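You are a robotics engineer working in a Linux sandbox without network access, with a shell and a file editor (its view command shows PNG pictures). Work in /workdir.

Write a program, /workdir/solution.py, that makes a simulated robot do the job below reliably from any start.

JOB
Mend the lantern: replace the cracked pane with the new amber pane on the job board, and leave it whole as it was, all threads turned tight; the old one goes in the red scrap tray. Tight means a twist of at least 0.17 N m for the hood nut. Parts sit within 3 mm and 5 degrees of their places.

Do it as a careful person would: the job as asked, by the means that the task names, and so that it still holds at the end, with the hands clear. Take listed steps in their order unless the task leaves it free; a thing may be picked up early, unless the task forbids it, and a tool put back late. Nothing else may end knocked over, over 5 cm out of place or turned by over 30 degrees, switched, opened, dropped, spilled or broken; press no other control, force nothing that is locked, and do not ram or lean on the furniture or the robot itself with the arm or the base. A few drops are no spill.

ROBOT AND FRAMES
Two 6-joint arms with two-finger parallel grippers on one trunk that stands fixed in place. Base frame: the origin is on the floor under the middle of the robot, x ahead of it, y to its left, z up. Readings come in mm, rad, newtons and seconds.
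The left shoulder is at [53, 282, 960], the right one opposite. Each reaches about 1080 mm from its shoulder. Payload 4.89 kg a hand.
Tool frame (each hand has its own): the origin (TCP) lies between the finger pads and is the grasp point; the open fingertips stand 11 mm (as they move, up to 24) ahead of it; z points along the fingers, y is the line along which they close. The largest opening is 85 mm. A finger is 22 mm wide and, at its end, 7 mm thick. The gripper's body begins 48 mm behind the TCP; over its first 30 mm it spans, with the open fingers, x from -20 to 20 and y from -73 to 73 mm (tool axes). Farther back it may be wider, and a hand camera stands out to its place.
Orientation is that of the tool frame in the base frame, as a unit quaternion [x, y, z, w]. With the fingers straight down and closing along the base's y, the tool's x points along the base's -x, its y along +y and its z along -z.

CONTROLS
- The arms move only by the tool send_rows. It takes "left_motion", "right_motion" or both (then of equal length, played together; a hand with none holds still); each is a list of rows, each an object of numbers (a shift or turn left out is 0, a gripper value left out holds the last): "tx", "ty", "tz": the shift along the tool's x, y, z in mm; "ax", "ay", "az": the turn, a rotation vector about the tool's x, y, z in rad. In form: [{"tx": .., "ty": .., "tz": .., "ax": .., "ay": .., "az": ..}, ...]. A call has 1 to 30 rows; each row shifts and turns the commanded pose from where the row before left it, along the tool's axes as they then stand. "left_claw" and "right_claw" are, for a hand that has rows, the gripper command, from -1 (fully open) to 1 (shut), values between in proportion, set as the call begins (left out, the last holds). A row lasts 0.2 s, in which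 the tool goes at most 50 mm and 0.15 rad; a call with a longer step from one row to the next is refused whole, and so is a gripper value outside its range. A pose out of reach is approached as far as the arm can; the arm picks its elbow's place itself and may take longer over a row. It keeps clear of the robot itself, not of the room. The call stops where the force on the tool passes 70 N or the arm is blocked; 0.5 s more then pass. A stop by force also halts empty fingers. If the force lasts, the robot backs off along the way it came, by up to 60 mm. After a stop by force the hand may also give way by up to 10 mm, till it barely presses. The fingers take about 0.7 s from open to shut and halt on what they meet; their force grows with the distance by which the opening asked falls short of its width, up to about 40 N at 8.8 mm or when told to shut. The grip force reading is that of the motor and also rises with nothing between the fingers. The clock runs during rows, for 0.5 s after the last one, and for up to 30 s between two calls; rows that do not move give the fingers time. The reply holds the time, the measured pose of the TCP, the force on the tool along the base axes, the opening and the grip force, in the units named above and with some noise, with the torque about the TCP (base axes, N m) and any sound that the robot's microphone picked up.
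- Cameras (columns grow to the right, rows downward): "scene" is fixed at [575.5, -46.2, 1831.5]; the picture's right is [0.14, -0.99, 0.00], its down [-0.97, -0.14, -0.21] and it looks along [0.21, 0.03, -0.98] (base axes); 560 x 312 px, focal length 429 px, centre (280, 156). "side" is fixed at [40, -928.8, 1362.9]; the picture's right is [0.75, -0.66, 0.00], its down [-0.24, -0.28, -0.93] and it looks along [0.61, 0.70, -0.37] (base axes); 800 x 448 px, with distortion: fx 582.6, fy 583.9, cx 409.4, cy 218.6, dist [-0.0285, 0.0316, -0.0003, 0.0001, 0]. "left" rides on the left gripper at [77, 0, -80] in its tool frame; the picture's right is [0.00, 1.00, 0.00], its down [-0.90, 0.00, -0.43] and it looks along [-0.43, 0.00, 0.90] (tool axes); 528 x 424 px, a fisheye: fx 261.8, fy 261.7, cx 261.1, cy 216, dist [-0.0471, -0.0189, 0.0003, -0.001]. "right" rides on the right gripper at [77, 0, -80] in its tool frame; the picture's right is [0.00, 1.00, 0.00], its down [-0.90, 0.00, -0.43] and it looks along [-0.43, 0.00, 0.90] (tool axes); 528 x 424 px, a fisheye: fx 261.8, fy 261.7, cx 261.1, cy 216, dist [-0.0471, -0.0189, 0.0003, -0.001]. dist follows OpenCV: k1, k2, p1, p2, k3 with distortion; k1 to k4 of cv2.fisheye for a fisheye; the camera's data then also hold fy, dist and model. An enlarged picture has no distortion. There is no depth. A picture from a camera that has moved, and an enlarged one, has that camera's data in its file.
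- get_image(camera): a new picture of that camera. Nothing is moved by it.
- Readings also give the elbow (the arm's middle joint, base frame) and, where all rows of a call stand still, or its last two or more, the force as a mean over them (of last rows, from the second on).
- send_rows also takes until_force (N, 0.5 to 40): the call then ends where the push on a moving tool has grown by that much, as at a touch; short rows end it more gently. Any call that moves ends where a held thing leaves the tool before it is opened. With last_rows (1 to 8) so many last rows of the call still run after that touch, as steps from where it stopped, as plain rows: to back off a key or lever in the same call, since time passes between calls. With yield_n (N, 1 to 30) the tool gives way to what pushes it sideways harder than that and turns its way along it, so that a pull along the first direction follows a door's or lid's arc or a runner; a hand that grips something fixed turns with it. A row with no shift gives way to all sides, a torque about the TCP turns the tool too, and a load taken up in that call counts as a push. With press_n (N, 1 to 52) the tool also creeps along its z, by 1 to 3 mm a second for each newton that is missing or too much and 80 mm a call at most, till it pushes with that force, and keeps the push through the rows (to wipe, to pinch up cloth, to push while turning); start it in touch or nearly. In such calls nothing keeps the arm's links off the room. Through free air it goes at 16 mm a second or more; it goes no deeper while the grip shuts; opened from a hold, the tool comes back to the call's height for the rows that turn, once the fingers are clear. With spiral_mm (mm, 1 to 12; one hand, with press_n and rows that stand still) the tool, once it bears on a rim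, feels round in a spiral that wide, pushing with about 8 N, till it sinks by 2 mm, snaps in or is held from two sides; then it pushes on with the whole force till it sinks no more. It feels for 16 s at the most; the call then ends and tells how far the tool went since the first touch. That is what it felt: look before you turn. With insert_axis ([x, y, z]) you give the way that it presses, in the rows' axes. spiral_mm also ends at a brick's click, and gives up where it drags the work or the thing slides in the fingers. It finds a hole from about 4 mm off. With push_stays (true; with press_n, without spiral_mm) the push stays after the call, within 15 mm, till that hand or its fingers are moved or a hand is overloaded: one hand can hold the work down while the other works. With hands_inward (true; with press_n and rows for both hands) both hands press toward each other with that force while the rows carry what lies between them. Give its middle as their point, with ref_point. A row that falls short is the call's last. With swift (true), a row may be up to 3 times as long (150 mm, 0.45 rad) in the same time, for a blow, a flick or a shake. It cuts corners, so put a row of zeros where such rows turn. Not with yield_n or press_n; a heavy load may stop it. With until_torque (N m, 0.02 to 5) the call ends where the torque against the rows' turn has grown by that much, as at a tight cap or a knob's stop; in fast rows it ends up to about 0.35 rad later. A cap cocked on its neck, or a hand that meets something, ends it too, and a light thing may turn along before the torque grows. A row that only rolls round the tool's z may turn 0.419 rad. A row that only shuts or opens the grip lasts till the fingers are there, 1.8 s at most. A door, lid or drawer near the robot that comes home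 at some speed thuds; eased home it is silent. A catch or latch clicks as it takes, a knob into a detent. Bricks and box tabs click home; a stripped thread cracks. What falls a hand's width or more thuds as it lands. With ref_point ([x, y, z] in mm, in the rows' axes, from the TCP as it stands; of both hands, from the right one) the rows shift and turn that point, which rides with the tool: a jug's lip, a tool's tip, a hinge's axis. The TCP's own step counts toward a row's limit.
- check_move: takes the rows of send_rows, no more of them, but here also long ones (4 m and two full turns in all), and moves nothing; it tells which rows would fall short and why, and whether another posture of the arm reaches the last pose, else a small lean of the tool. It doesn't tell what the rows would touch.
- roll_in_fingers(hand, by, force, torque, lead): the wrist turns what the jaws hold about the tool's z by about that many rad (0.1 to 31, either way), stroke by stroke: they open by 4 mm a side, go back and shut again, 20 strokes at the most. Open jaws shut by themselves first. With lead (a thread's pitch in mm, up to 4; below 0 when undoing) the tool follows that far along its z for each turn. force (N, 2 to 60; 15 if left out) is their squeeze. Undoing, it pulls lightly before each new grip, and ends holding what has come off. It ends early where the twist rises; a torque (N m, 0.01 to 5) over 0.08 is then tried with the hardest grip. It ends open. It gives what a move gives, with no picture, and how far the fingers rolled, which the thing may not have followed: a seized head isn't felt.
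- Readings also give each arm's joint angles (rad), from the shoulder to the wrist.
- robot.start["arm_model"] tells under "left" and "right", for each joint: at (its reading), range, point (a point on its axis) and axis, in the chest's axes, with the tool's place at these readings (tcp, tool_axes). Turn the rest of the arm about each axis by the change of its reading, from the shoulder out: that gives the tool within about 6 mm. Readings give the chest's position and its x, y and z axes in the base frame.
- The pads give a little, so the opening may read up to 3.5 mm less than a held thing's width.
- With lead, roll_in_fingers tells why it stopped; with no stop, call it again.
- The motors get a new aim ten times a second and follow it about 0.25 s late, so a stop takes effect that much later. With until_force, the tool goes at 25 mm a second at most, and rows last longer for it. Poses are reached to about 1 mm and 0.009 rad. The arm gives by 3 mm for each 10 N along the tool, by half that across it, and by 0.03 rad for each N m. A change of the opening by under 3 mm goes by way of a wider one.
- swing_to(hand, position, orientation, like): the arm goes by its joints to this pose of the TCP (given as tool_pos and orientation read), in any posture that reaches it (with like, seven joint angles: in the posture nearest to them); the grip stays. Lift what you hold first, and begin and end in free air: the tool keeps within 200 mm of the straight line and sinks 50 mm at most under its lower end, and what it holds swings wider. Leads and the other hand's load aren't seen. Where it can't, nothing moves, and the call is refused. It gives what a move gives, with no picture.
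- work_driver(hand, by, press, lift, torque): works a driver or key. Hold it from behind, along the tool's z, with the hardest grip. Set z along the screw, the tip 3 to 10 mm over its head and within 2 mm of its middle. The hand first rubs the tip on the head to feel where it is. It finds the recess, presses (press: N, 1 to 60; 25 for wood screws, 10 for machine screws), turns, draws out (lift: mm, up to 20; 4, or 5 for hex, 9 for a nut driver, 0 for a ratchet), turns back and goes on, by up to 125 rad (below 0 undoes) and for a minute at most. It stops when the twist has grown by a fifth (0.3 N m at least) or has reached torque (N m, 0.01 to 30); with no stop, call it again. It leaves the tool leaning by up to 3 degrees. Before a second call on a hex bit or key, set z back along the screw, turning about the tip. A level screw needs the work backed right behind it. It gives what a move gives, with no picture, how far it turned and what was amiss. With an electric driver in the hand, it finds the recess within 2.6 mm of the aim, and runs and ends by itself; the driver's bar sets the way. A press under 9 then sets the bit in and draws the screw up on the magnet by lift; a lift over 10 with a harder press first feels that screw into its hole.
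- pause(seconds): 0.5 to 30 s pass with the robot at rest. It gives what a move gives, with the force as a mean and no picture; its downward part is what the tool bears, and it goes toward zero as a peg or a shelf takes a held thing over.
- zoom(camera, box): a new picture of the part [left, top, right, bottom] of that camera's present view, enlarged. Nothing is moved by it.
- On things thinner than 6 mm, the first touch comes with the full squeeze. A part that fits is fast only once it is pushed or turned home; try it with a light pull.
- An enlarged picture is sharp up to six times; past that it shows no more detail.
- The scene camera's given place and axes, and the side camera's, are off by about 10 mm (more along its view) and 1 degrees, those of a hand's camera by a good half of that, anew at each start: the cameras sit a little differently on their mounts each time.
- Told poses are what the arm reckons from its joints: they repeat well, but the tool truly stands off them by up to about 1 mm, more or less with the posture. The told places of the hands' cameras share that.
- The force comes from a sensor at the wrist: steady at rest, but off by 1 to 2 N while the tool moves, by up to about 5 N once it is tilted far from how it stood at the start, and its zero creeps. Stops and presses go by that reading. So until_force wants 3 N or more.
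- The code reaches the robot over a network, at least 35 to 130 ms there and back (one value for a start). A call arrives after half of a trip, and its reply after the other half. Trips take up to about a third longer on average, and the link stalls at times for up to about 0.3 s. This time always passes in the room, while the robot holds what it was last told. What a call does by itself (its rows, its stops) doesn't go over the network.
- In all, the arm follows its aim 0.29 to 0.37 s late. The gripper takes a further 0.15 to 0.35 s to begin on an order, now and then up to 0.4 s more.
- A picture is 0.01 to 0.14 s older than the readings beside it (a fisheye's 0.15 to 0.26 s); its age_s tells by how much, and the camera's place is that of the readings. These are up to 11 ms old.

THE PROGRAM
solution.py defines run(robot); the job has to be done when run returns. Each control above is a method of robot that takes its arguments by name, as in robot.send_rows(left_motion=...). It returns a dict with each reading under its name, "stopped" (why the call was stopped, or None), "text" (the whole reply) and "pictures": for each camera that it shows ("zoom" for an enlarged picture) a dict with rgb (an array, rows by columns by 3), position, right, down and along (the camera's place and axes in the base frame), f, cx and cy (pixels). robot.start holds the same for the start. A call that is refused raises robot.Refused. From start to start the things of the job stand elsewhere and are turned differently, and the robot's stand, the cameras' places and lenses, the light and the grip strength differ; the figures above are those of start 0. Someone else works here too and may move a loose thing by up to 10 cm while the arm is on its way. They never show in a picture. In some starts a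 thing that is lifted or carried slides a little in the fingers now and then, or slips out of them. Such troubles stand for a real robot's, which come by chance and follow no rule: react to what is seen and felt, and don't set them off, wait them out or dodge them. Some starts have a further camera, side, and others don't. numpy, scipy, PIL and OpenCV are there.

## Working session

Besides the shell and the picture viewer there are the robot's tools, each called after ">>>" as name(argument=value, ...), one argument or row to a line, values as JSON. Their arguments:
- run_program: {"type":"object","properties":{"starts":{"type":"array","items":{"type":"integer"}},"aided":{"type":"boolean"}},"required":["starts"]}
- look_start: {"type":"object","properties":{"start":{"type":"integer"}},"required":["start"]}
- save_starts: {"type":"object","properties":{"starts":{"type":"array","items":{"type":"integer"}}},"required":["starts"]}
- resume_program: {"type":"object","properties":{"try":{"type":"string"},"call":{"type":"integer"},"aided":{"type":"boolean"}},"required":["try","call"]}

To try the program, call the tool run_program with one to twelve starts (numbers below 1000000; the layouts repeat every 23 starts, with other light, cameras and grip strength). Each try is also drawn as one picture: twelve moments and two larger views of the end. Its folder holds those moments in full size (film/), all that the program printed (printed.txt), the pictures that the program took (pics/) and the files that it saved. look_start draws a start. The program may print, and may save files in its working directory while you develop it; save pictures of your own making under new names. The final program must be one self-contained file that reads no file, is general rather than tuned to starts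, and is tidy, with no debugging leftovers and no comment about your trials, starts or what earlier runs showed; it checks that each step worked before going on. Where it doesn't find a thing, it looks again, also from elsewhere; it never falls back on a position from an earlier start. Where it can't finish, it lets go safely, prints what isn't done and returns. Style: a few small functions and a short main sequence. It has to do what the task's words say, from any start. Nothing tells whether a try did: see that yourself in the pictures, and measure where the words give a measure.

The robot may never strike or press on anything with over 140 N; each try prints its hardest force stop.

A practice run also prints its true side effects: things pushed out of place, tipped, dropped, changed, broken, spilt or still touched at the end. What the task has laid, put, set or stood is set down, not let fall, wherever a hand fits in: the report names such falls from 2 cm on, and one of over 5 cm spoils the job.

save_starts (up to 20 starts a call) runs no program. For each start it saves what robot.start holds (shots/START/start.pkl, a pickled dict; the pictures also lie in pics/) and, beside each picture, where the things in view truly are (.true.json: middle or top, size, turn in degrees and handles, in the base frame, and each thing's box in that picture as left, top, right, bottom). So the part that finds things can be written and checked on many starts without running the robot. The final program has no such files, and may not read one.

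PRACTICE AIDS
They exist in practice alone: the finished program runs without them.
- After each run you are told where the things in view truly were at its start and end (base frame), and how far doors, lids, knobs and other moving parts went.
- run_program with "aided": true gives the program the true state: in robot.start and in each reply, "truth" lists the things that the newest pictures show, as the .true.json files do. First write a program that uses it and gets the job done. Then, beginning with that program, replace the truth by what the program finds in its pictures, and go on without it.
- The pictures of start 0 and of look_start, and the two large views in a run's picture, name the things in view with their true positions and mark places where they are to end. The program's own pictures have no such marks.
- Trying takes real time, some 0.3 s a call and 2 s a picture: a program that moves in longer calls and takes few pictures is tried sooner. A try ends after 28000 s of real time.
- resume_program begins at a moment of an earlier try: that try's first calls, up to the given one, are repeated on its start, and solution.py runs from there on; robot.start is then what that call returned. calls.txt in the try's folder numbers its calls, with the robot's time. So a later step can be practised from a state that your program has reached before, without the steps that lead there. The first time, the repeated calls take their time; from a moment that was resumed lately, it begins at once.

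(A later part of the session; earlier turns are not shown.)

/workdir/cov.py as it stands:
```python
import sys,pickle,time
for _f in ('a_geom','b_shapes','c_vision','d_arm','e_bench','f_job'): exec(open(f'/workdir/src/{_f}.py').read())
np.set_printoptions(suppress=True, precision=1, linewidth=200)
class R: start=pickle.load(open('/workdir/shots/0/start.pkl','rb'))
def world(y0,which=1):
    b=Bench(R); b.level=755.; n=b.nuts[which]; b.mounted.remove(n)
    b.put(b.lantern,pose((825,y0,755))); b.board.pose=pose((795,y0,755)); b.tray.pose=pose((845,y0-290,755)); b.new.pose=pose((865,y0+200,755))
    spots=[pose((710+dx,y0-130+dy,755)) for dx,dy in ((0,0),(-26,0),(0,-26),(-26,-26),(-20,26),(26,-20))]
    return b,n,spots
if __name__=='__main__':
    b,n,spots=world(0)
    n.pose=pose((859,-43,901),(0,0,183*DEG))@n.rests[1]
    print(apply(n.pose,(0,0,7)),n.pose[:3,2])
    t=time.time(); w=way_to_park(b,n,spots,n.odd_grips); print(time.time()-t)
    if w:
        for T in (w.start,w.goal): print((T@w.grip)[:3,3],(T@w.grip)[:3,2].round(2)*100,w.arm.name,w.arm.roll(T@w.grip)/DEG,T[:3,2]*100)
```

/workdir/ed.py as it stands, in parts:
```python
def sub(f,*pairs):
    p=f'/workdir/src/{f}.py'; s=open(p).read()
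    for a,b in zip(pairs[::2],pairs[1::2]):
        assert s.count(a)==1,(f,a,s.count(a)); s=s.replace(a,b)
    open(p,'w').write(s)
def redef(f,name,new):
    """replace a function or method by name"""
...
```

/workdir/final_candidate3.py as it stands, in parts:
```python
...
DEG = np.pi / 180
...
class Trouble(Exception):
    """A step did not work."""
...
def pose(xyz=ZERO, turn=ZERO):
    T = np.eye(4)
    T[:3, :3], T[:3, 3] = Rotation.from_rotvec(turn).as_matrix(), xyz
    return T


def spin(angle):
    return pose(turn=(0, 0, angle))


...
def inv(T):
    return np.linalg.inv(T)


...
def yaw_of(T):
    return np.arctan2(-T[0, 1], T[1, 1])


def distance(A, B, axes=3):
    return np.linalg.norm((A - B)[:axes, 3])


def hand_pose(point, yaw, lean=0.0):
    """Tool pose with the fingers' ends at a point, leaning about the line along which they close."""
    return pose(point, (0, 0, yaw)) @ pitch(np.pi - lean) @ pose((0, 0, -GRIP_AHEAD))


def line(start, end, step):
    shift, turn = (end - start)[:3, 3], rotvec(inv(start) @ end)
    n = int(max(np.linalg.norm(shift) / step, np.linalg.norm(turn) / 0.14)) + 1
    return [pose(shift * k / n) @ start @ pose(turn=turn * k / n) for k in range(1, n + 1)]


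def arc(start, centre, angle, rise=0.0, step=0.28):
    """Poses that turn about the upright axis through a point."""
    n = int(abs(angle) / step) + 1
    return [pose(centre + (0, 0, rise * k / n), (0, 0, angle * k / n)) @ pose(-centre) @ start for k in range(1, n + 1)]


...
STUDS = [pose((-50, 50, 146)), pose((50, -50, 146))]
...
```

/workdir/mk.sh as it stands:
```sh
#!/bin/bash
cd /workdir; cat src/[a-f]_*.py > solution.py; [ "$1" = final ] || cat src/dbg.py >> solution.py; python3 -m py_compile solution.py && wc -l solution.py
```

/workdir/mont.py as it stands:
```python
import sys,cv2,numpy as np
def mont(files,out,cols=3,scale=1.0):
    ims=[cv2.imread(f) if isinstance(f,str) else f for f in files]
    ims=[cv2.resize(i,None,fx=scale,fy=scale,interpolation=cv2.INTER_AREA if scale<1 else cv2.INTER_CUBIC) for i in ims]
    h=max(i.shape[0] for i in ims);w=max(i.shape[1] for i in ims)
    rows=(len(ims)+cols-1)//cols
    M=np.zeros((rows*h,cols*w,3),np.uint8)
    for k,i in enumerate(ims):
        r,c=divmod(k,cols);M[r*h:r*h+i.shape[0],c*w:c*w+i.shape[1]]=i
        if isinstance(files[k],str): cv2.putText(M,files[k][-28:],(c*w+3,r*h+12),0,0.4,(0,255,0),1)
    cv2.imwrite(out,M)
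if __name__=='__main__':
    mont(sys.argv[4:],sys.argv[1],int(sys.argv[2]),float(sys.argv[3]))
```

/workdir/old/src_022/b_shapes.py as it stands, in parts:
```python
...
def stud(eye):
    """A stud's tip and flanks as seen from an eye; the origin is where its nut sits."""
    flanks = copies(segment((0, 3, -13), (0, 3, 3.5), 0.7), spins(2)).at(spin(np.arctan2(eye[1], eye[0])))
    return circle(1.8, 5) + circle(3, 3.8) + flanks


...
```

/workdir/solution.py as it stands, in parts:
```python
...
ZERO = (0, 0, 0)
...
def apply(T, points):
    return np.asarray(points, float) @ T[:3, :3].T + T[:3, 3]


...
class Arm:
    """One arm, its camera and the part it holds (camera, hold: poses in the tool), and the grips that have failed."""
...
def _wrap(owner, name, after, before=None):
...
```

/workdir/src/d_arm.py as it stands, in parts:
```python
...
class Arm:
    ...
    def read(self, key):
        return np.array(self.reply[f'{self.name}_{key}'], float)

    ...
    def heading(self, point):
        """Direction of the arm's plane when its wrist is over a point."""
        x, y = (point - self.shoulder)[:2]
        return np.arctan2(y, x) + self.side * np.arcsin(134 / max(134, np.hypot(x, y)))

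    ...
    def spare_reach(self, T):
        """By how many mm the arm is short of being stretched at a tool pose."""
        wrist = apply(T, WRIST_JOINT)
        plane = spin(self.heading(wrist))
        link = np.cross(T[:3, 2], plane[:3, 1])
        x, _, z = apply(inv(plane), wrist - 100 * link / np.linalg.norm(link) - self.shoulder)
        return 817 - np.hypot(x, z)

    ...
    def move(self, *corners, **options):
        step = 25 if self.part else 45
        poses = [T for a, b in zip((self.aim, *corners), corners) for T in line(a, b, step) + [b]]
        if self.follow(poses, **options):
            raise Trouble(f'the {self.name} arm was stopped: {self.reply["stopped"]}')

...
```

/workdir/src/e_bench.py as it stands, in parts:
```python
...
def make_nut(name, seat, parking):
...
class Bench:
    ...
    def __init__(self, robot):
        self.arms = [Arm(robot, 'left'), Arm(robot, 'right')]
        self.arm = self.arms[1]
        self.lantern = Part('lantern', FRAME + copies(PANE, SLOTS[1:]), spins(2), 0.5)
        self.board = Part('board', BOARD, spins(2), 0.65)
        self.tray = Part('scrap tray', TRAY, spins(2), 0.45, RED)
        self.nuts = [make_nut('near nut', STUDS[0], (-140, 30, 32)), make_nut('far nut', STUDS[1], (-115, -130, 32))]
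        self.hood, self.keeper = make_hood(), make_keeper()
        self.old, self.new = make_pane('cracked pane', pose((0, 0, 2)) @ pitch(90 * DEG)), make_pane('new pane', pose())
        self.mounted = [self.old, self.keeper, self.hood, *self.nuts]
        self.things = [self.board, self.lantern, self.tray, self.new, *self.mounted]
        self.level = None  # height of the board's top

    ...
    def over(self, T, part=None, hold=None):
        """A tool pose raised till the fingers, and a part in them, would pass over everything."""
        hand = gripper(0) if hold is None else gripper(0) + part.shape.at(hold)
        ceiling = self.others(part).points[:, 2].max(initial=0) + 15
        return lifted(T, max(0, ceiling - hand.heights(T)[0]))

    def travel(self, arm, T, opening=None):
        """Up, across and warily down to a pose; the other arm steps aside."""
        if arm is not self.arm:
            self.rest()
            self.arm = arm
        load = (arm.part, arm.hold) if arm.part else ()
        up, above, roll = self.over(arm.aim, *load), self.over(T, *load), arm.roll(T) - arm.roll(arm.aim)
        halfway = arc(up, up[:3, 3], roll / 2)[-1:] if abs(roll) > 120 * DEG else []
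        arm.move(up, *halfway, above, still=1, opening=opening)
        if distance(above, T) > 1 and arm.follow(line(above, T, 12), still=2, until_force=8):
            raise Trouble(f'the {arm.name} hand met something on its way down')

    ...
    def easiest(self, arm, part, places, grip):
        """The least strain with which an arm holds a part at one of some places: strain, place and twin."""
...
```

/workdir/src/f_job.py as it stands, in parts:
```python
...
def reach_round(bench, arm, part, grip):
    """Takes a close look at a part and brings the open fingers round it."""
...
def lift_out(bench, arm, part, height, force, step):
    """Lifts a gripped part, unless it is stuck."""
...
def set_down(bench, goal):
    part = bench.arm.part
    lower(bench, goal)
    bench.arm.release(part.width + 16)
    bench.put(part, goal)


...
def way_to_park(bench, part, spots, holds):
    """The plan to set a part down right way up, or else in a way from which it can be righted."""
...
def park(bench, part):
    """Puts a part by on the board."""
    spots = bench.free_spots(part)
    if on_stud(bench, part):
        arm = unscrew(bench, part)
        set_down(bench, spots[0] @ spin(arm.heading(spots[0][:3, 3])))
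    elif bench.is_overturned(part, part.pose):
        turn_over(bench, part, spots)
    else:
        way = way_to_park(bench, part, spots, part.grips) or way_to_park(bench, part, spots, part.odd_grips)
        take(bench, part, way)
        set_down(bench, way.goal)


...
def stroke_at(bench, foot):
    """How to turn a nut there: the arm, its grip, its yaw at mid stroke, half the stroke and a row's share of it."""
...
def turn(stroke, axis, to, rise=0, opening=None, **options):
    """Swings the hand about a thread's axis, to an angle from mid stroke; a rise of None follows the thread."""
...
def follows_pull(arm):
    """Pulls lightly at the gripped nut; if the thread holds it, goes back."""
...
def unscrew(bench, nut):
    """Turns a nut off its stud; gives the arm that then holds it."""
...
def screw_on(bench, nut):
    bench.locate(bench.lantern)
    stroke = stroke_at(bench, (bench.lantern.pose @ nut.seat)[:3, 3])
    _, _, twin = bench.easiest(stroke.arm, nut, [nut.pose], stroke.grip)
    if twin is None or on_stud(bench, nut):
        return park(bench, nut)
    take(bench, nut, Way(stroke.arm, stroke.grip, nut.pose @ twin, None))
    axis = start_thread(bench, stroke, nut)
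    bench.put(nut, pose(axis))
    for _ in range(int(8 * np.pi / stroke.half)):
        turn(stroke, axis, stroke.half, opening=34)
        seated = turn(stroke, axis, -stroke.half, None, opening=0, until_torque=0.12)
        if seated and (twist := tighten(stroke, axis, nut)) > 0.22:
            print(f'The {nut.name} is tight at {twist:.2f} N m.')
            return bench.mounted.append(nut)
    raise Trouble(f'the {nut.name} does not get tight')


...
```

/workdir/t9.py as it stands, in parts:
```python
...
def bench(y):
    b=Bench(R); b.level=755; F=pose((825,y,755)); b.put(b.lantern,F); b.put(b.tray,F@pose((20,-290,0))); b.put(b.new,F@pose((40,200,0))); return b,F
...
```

```bash
cd /workdir && awk '/^DROP/{n=NR} {a[NR]=$0} END{for(i=n+26;i<=NR && i<n+62;i++) print a[i]}' runs/044_start128/log.txt | cut -c1-190 | grep -v "^  (hunt\|(tint"; echo; grep -l "new pane slipped" runs/*/printed.txt; cat $(grep -l "new pane slipped" runs/*/printed.txt) | head; python3 - <<'E'
import cv2,glob
from mont import mont
f=sorted(glob.glob('runs/044_start132/pics/*.png'))
print([x[-14:] for x in f[-20:]])
E
```

```text
    l t=342.4 n=1 [779.4, 116.8, 780.4] F [0.4, -0.1, 0.0] Tz -0.06 op 24.8 {'t_claw': 1.0} 
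    l t=344.3 n=6 [779.4, 117.1, 805.9] F [-0.1, -0.8, -1.3] Tz -0.01 op 24.8 {'_force': 8.0} 
    l t=348.0 n=30 [777.7, 117.6, 988.0] F [0.6, -0.2, -1.1] Tz -0.14 op 24.8  
    l t=348.9 n=5 [776.8, 116.9, 988.4] F [0.7, 0.0, -1.3] Tz -0.12 op 24.8  
    l t=355.6 n=19 [777.3, 117.7, 846.8] F [-0.8, -0.1, 0.2] Tz -0.06 op 24.8 {'_force': 8.0} ['stopped in row 14 (left hand): the force on the tool changed by as much as was asked; the comm
TROUBLE the left hand met something on its way down
    l t=359.3 n=15 [780.4, 116.8, 989.0] F [0.4, -0.9, -0.7] Tz -0.08 op 24.8  
    l t=368.1 n=19 [780.4, 116.4, 795.9] F [0.8, 0.0, -0.3] Tz -0.12 op 24.8 {'_force': 8.0} 
    l t=370.3 n=13 [780.4, 116.6, 780.6] F [0.3, -0.2, 0.5] Tz -0.07 op 24.8 {'_force': 3.0} ['stopped in row 9 (left hand): the force on the tool changed by as much as was asked; the comman
    l t=371.8 n=2 [780.4, 116.6, 780.5] F [0.2, 0.1, 0.0] Tz -0.06 op 40.3 {'t_claw': 0.05} 
    l t=373.4 n=2 [780.4, 116.6, 780.5] F [0.3, 0.0, -0.2] Tz -0.07 op 52.6 {'t_claw': -0.23} 
    l t=382.3 n=18 [779.6, 116.3, 988.0] F [1.2, -0.1, -0.7] Tz -0.16 op 52.9 {'_force': 15.0} 
    l t=387.2 n=17 [748.6, 111.1, 1004.1] F [0.4, 0.5, -0.4] Tz 0.0 op 85.3 {'t_claw': -1.0} 
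  identify near nut True #35 0.78 0.77 0.77 0.76 [779.4 111.8 767.8  69.3  69.3 -69.3] -> [784.3 110.4 767.8  70.   68.8 -70. ] err [ 0.1 -0.6 -0.2] tyaw -1.0 tilt 90
    l t=393.8 n=6 [715.2, 29.1, 1003.0] F [-0.2, 0.5, -0.5] Tz 0.02 op 85.3 {'t_claw': -1.0} 
  spot near nut 36 [-140.   30.    0.]
  plan near nut None
  plan near nut None
  plan near nut ('left', (89, 55), (-90, 55), array([678.1,  44.6, 767.7, -69.3,  69.3,  69.3]))
    l t=414.7 n=17 [783.5, 115.7, 988.2] F [0.6, -0.4, 0.1] Tz -0.1 op 40.7 {'t_claw': 0.05} 
    l t=421.6 n=15 [783.7, 115.9, 843.6] F [0.4, -0.5, 0.3] Tz -0.08 op 40.7 {'_force': 8.0} 
  sight near nut True #37 0.83 [783.6 111.1 767.8  69.6  69.1 -69.6] err [-0.5  0.1 -0.2] tyaw -1.0 tilt 90
    l t=424.1 n=3 [783.3, 116.9, 811.9] F [0.6, -0.5, 0.0] Tz -0.12 op 40.7 {'_force': 8.0} 
    l t=426.2 n=7 [783.1, 116.9, 780.7] F [0.5, -0.2, -0.3] Tz -0.07 op 40.7 {'_force': 4.0} 
    l t=427.7 n=1 [783.1, 116.9, 780.7] F [0.7, -0.2, 0.0] Tz -0.08 op 24.8 {'t_claw': 1.0} 
    l t=429.6 n=6 [783.1, 117.0, 805.8] F [1.3, -0.5, -1.0] Tz -0.19 op 24.8 {'_force': 8.0} 
    l t=433.6 n=30 [782.0, 116.0, 989.6] F [0.6, -0.4, -0.8] Tz -0.18 op 24.8  
    l t=434.5 n=5 [781.3, 115.2, 989.3] F [0.7, -0.4, -1.3] Tz -0.18 op 24.8  
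    l t=441.1 n=19 [781.3, 116.0, 847.6] F [1.1, 0.0, -1.0] Tz -0.17 op 24.8 {'_force': 8.0} ['stopped in row 14 (left hand): the force on the tool changed by as much as was asked; the comma
TROUBLE the left hand met something on its way down
    l t=444.9 n=15 [783.3, 116.7, 990.6] F [0.3, -0.5, -0.5] Tz -0.07 op 24.5  
    l t=453.7 n=19 [783.2, 116.8, 797.6] F [0.5, -0.2, -0.4] Tz -0.09 op 24.5 {'_force': 8.0} 
    l t=456.1 n=13 [783.6, 116.9, 780.6] F [0.4, 0.0, 0.5] Tz -0.08 op 24.5 {'_force': 3.0} ['stopped in row 9 (left hand): the force on the tool changed by as much as was asked; the command
    l t=457.6 n=2 [783.6, 116.9, 780.6] F [0.6, 0.0, -0.2] Tz -0.09 op 40.3 {'t_claw': 0.05} 

runs/026_start98/printed.txt
the new pane slipped out of the fingers
The near nut is tight at 0.28 N m.
The far nut is tight at 0.25 N m.
The lantern is mended.
['s/123_left.png', 's/124_zoom.png', 's/128_zoom.png', 's/143_zoom.png', 's/145_left.png', 's/146_zoom.png', 's/149_left.png', 's/154_zoom.png', 's/162_zoom.png', '/165_right.png', 's/169_zoom.png', 's/176_zoom.png', '/178_right.png', 's/182_zoom.png', 's/188_zoom.png', '/191_right.png', 's/195_zoom.png', 's/206_zoom.png', '/208_right.png', 's/213_zoom.png']
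```

```bash
cd /workdir && grep -n "34[2-9]\.[0-9] s" runs/044_start128/calls.txt; python3 - <<'E'
import numpy as np
from cov import *
b,n,spots=world(0,0)
n.pose=pose((780.4,110.7,767.8),np.array((69.2,69.3,-69.2))*DEG)
spots=[pose((685+dx,30+dy,755)) for dx,dy in ((0,0),(-26,0),(0,-26),(0,26),(-20,26),(26,-20))]
w=way_to_park(b,n,spots,n.grips)
a=w.arm
A,B=[b.over(T@w.grip,n,inv(w.grip)) for T in (w.start,w.goal)]
print(a.name,A,B,a.roll(A)/DEG,a.roll(B)/DEG,sep='\n')
roll=a.roll(B)-a.roll(A)
H=arc(A,A[:3,3],roll/2)[-1]
for T in line(A,H,25)+line(H,B,25): print(T[:3,3],T[:3,2]*100,round(a.spare_reach(T)),round(a.roll(T)/DEG))
E
```

```text
123:123 342.4 s send_rows
124:124 344.3 s send_rows
125:125 348.0 s send_rows
126:126 348.9 s send_rows
left
[[  0.   -1.    0.  780.4]
 [ -0.6  -0.   -0.8 116.4]
 [  0.8  -0.   -0.6 987.6]
 [  0.    0.    0.    1. ]]
[[  0.    1.    0.  659. ]
 [  0.6  -0.    0.8  15.3]
 [  0.8   0.   -0.6 987.6]
 [  0.    0.    0.    1. ]]
103.08479027899934
-66.63190185970502
[780.4 116.4 987.6] [-10.8 -81.2 -57.3] 145 95
[780.4 116.4 987.6] [-21.6 -79.  -57.3] 110 88
[780.4 116.4 987.6] [-32.  -75.4 -57.3] 75 80
[780.4 116.4 987.6] [-41.9 -70.4 -57.3] 43 72
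[780.4 116.4 987.6] [-51.  -64.2 -57.3] 12 65
[780.4 116.4 987.6] [-59.1 -56.7 -57.3] -15 57
[780.4 116.4 987.6] [-66.2 -48.3 -57.3] -40 49
[780.4 116.4 987.6] [-72.1 -39.  -57.3] -62 41
[780.4 116.4 987.6] [-76.7 -28.9 -57.3] -81 34
[780.4 116.4 987.6] [-79.8 -18.4 -57.3] -97 26
[780.4 116.4 987.6] [-81.6  -7.5 -57.3] -110 18
[770.3 108.  987.6] [-81.8   3.8 -57.3] -113 11
[760.2  99.6 987.6] [-80.5  15.1 -57.3] -113 4
[750.   91.1 987.6] [-77.7  26.1 -57.3] -111 -3
[739.9  82.7 987.6] [-73.3  36.5 -57.3] -107 -10
[729.8  74.3 987.6] [-67.6  46.3 -57.3] -100 -17
[719.7  65.9 987.6] [-60.5  55.2 -57.3] -90 -24
[709.6  57.4 987.6] [-52.3  63.  -57.4] -78 -32
[699.5  49.  987.6] [-43.1  69.7 -57.4] -63 -39
[689.3  40.6 987.6] [-33.1  74.9 -57.4] -46 -46
[679.2  32.1 987.6] [-22.4  78.8 -57.4] -27 -53
[669.1  23.7 987.6] [-11.3  81.1 -57.4] -4 -60
[659.   15.3 987.6] [  0.   81.9 -57.4] 20 -67
```

```bash
cd /workdir && cat ed.py && cat > e31.py <<'E'
from ed import *
sub('e_bench', """        halfway = arc(up, up[:3, 3], roll / 2)[-1:] if abs(roll) > 120 * DEG else []
        arm.move(up, *halfway, above, still=1, opening=opening)
""", """        turned = arc(up, up[:3, 3], roll / 2)[-1]
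        halfway = max(turned, self.over(hand_pose(up[:3, 3], yaw_of(turned)), *load), key=arm.spare_reach)
        arm.move(up, *[halfway] * bool(abs(roll) > 120 * DEG), above, still=1, opening=opening)
        if distance(arm.tool, above) > 10:
            arm.aim = arm.tool
            raise Trouble(f'the {arm.name} arm fell short')
""")
sub('e_bench', "(-140, 30, 32)), make_nut('far nut', STUDS[1], (-115, -130, 32))]", "(-28, 150, 28)), make_nut('far nut', STUDS[1], (-28, -150, 28))]")
sub('f_job', """        arm = unscrew(bench, part)
        set_down(bench, spots[0] @ spin(arm.heading(spots[0][:3, 3])))
""", """        screw_off(bench, part, spots)
""")
redef('f_job', 'unscrew', '''def unscrew(bench, stroke, nut):
    """Turns a nut till it comes off its stud."""
    arm, nut.pose = stroke.arm, pose(nut.pose[:3, 3], (0, 0, stroke.yaw))
    reach_round(bench, arm, nut, stroke.grip)
    axis = nut.pose[:3, 3]
    for _ in range(int(8 * np.pi / stroke.half)):
        turn(stroke, axis, -stroke.half, opening=34)
        turn(stroke, axis, stroke.half, None, opening=0, still=1)
        if follows_pull(arm):
            arm.hold = inv(stroke.grip)
            lift_out(bench, arm, nut, 10, 4, 2)
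            return turn(stroke, axis, 0, 10)
    raise Trouble(f'the {nut.name} does not come off')


def screw_off(bench, nut, spots):
    stroke = stroke_at(bench, nut.pose[:3, 3])
    for spot in spots:
        _, _, twin = bench.easiest(stroke.arm, nut, [spot], stroke.grip)
        if twin is not None:
            unscrew(bench, stroke, nut)
            return set_down(bench, spot @ twin)
    raise Trouble(f'no room for the {nut.name} within reach')
''')
sub('f_job', """        if seated and (twist""", """        if arm.read('opening') < nut.width - 3:
            raise Trouble(f'the {nut.name} has left its stud')
        if seated and (twist""")
E
python3 e31.py && ./mk.sh && python3 - <<'E'
import numpy as np
from cov import *
for y0 in (-50,0,50,100):
  for k in (0,1):
    b,n,_=world(y0,k)
    st=stroke_at(b,(b.lantern.pose@n.seat)[:3,3])
    for d in ((0,0),(-4,0),(4,0),(0,-4),(0,4),(-12,0),(8,8)):
        spot=pose(b.lantern.pose[:3,3]+(n.parking[0]+d[0],n.parking[1]+d[1],0))
        s,_,tw=b.easiest(st.arm,n,[spot],st.grip)
        print(y0,n.name,st.arm.name,round(st.half/DEG),d,None if tw is None else (round(yaw_of(spot@tw@st.grip)/DEG),round(st.arm.roll(spot@tw@st.grip)/DEG),round(st.arm.spare_reach(b.over(spot@tw@st.grip,n,inv(st.grip))))),end=' | ') if d==(0,0) else print(None if tw is None else round(yaw_of(spot@tw@st.grip)/DEG),end=' ')
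    print()
E
```

```text
def sub(f,*pairs):
    p=f'/workdir/src/{f}.py'; s=open(p).read()
    for a,b in zip(pairs[::2],pairs[1::2]):
        assert s.count(a)==1,(f,a,s.count(a)); s=s.replace(a,b)
    open(p,'w').write(s)
def redef(f,name,new):
    """replace a function or method by name"""
    import re
    p=f'/workdir/src/{f}.py'; L=open(p).read().split('\n')
    i=[k for k,l in enumerate(L) if re.match(rf'\s*def {name}\(',l)]; assert len(i)==1,(name,i); i=i[0]
    ind=len(L[i])-len(L[i].lstrip()); j=i+1
    while j<len(L) and (not L[j].strip() or len(L[j])-len(L[j].lstrip())>ind): j+=1
    k=j
    while not L[k-1].strip(): k-=1
    L[i:(k if new else j)]=new.strip('\n').split('\n') if new else []
    open(p,'w').write('\n'.join(L))
1271 solution.py
-50 near nut left 150 (0, 0) (-15, -1, 73) | -15 -15 -15 -15 -15 None 
-50 far nut right 65 (0, 0) (15, 8, 164) | 15 15 15 15 15 15 
0 near nut left 150 (0, 0) (-15, -5, 91) | -15 -15 -15 -15 -15 None 
0 far nut right 65 (0, 0) (15, 5, 149) | 15 15 15 15 15 15 
50 near nut left 150 (0, 0) (-15, -8, 106) | -15 -15 -15 -15 -15 None 
50 far nut left 60 (0, 0) (-15, 12, 51) | -15 -15 -30 0 -15 0 
100 near nut left 150 (0, 0) (-15, -12, 118) | -15 -15 -15 -15 -15 None 
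100 far nut left 65 (0, 0) (-15, 9, 61) | -15 -15 -30 0 -15 0 
```

```bash
cd /workdir && sed -i 's/(-28, 150, 28)/(-36, 150, 28)/; s/(-28, -150, 28)/(-36, -150, 28)/' src/e_bench.py && cat > hdrop2.py <<'E'


# ======== practice experiment: the real job, with parts released on their way
_D = dict(left=0, rows=0, part=None, rng=None)
_DROPS = {'hood': (2, 2), 'keeper': (2, 2), 'near nut': (0, 1), 'far nut': (0, 1)}
_follow = Arm.follow
def _arm_next(): _D['rows'] = int(_D['rng'].integers(5, 34))
def _follow2(self, poses, opening=None, still=0, **options):
    if self.part is not None and self.part is _D['part'] and _D['left'] > 0 and not options.get('swift') and options.get('until_force', 8) == 8:
        if _D['rows'] < len(poses):
            k, part = _D['rows'], self.part
            if k: _follow(self, poses[:k], **options)
            self.part = None
            _follow(self, poses[k:k + 2], part.width + 10, still=4)
            _D['left'] -= 1; _arm_next()
            part.fell_at = self.tool
            at = apply(inv(_S['bench'].lantern.pose) @ self.tool @ self.hold, ZERO).round(0)
            raise Trouble(f'DROP {part.name} {at}')
        _D['rows'] -= len(poses)
    return _follow(self, poses, opening, still, **options)
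Arm.follow = _follow2
def _begin(b, s, p=None, w=None, d=None):
    if _D['rng'] is None: _D['rng'] = np.random.default_rng(int(b.arm.lens['rgb'].sum()))
    _D.update(part=p, left=_DROPS.get(p and p.name, (0, 0))[w is not park]); _arm_next()
_wrap(_G, 'persist', None, _begin)
E
./mk.sh && cat hdrop2.py >> solution.py && python3 -m py_compile solution.py
```

```text
1271 solution.py
```

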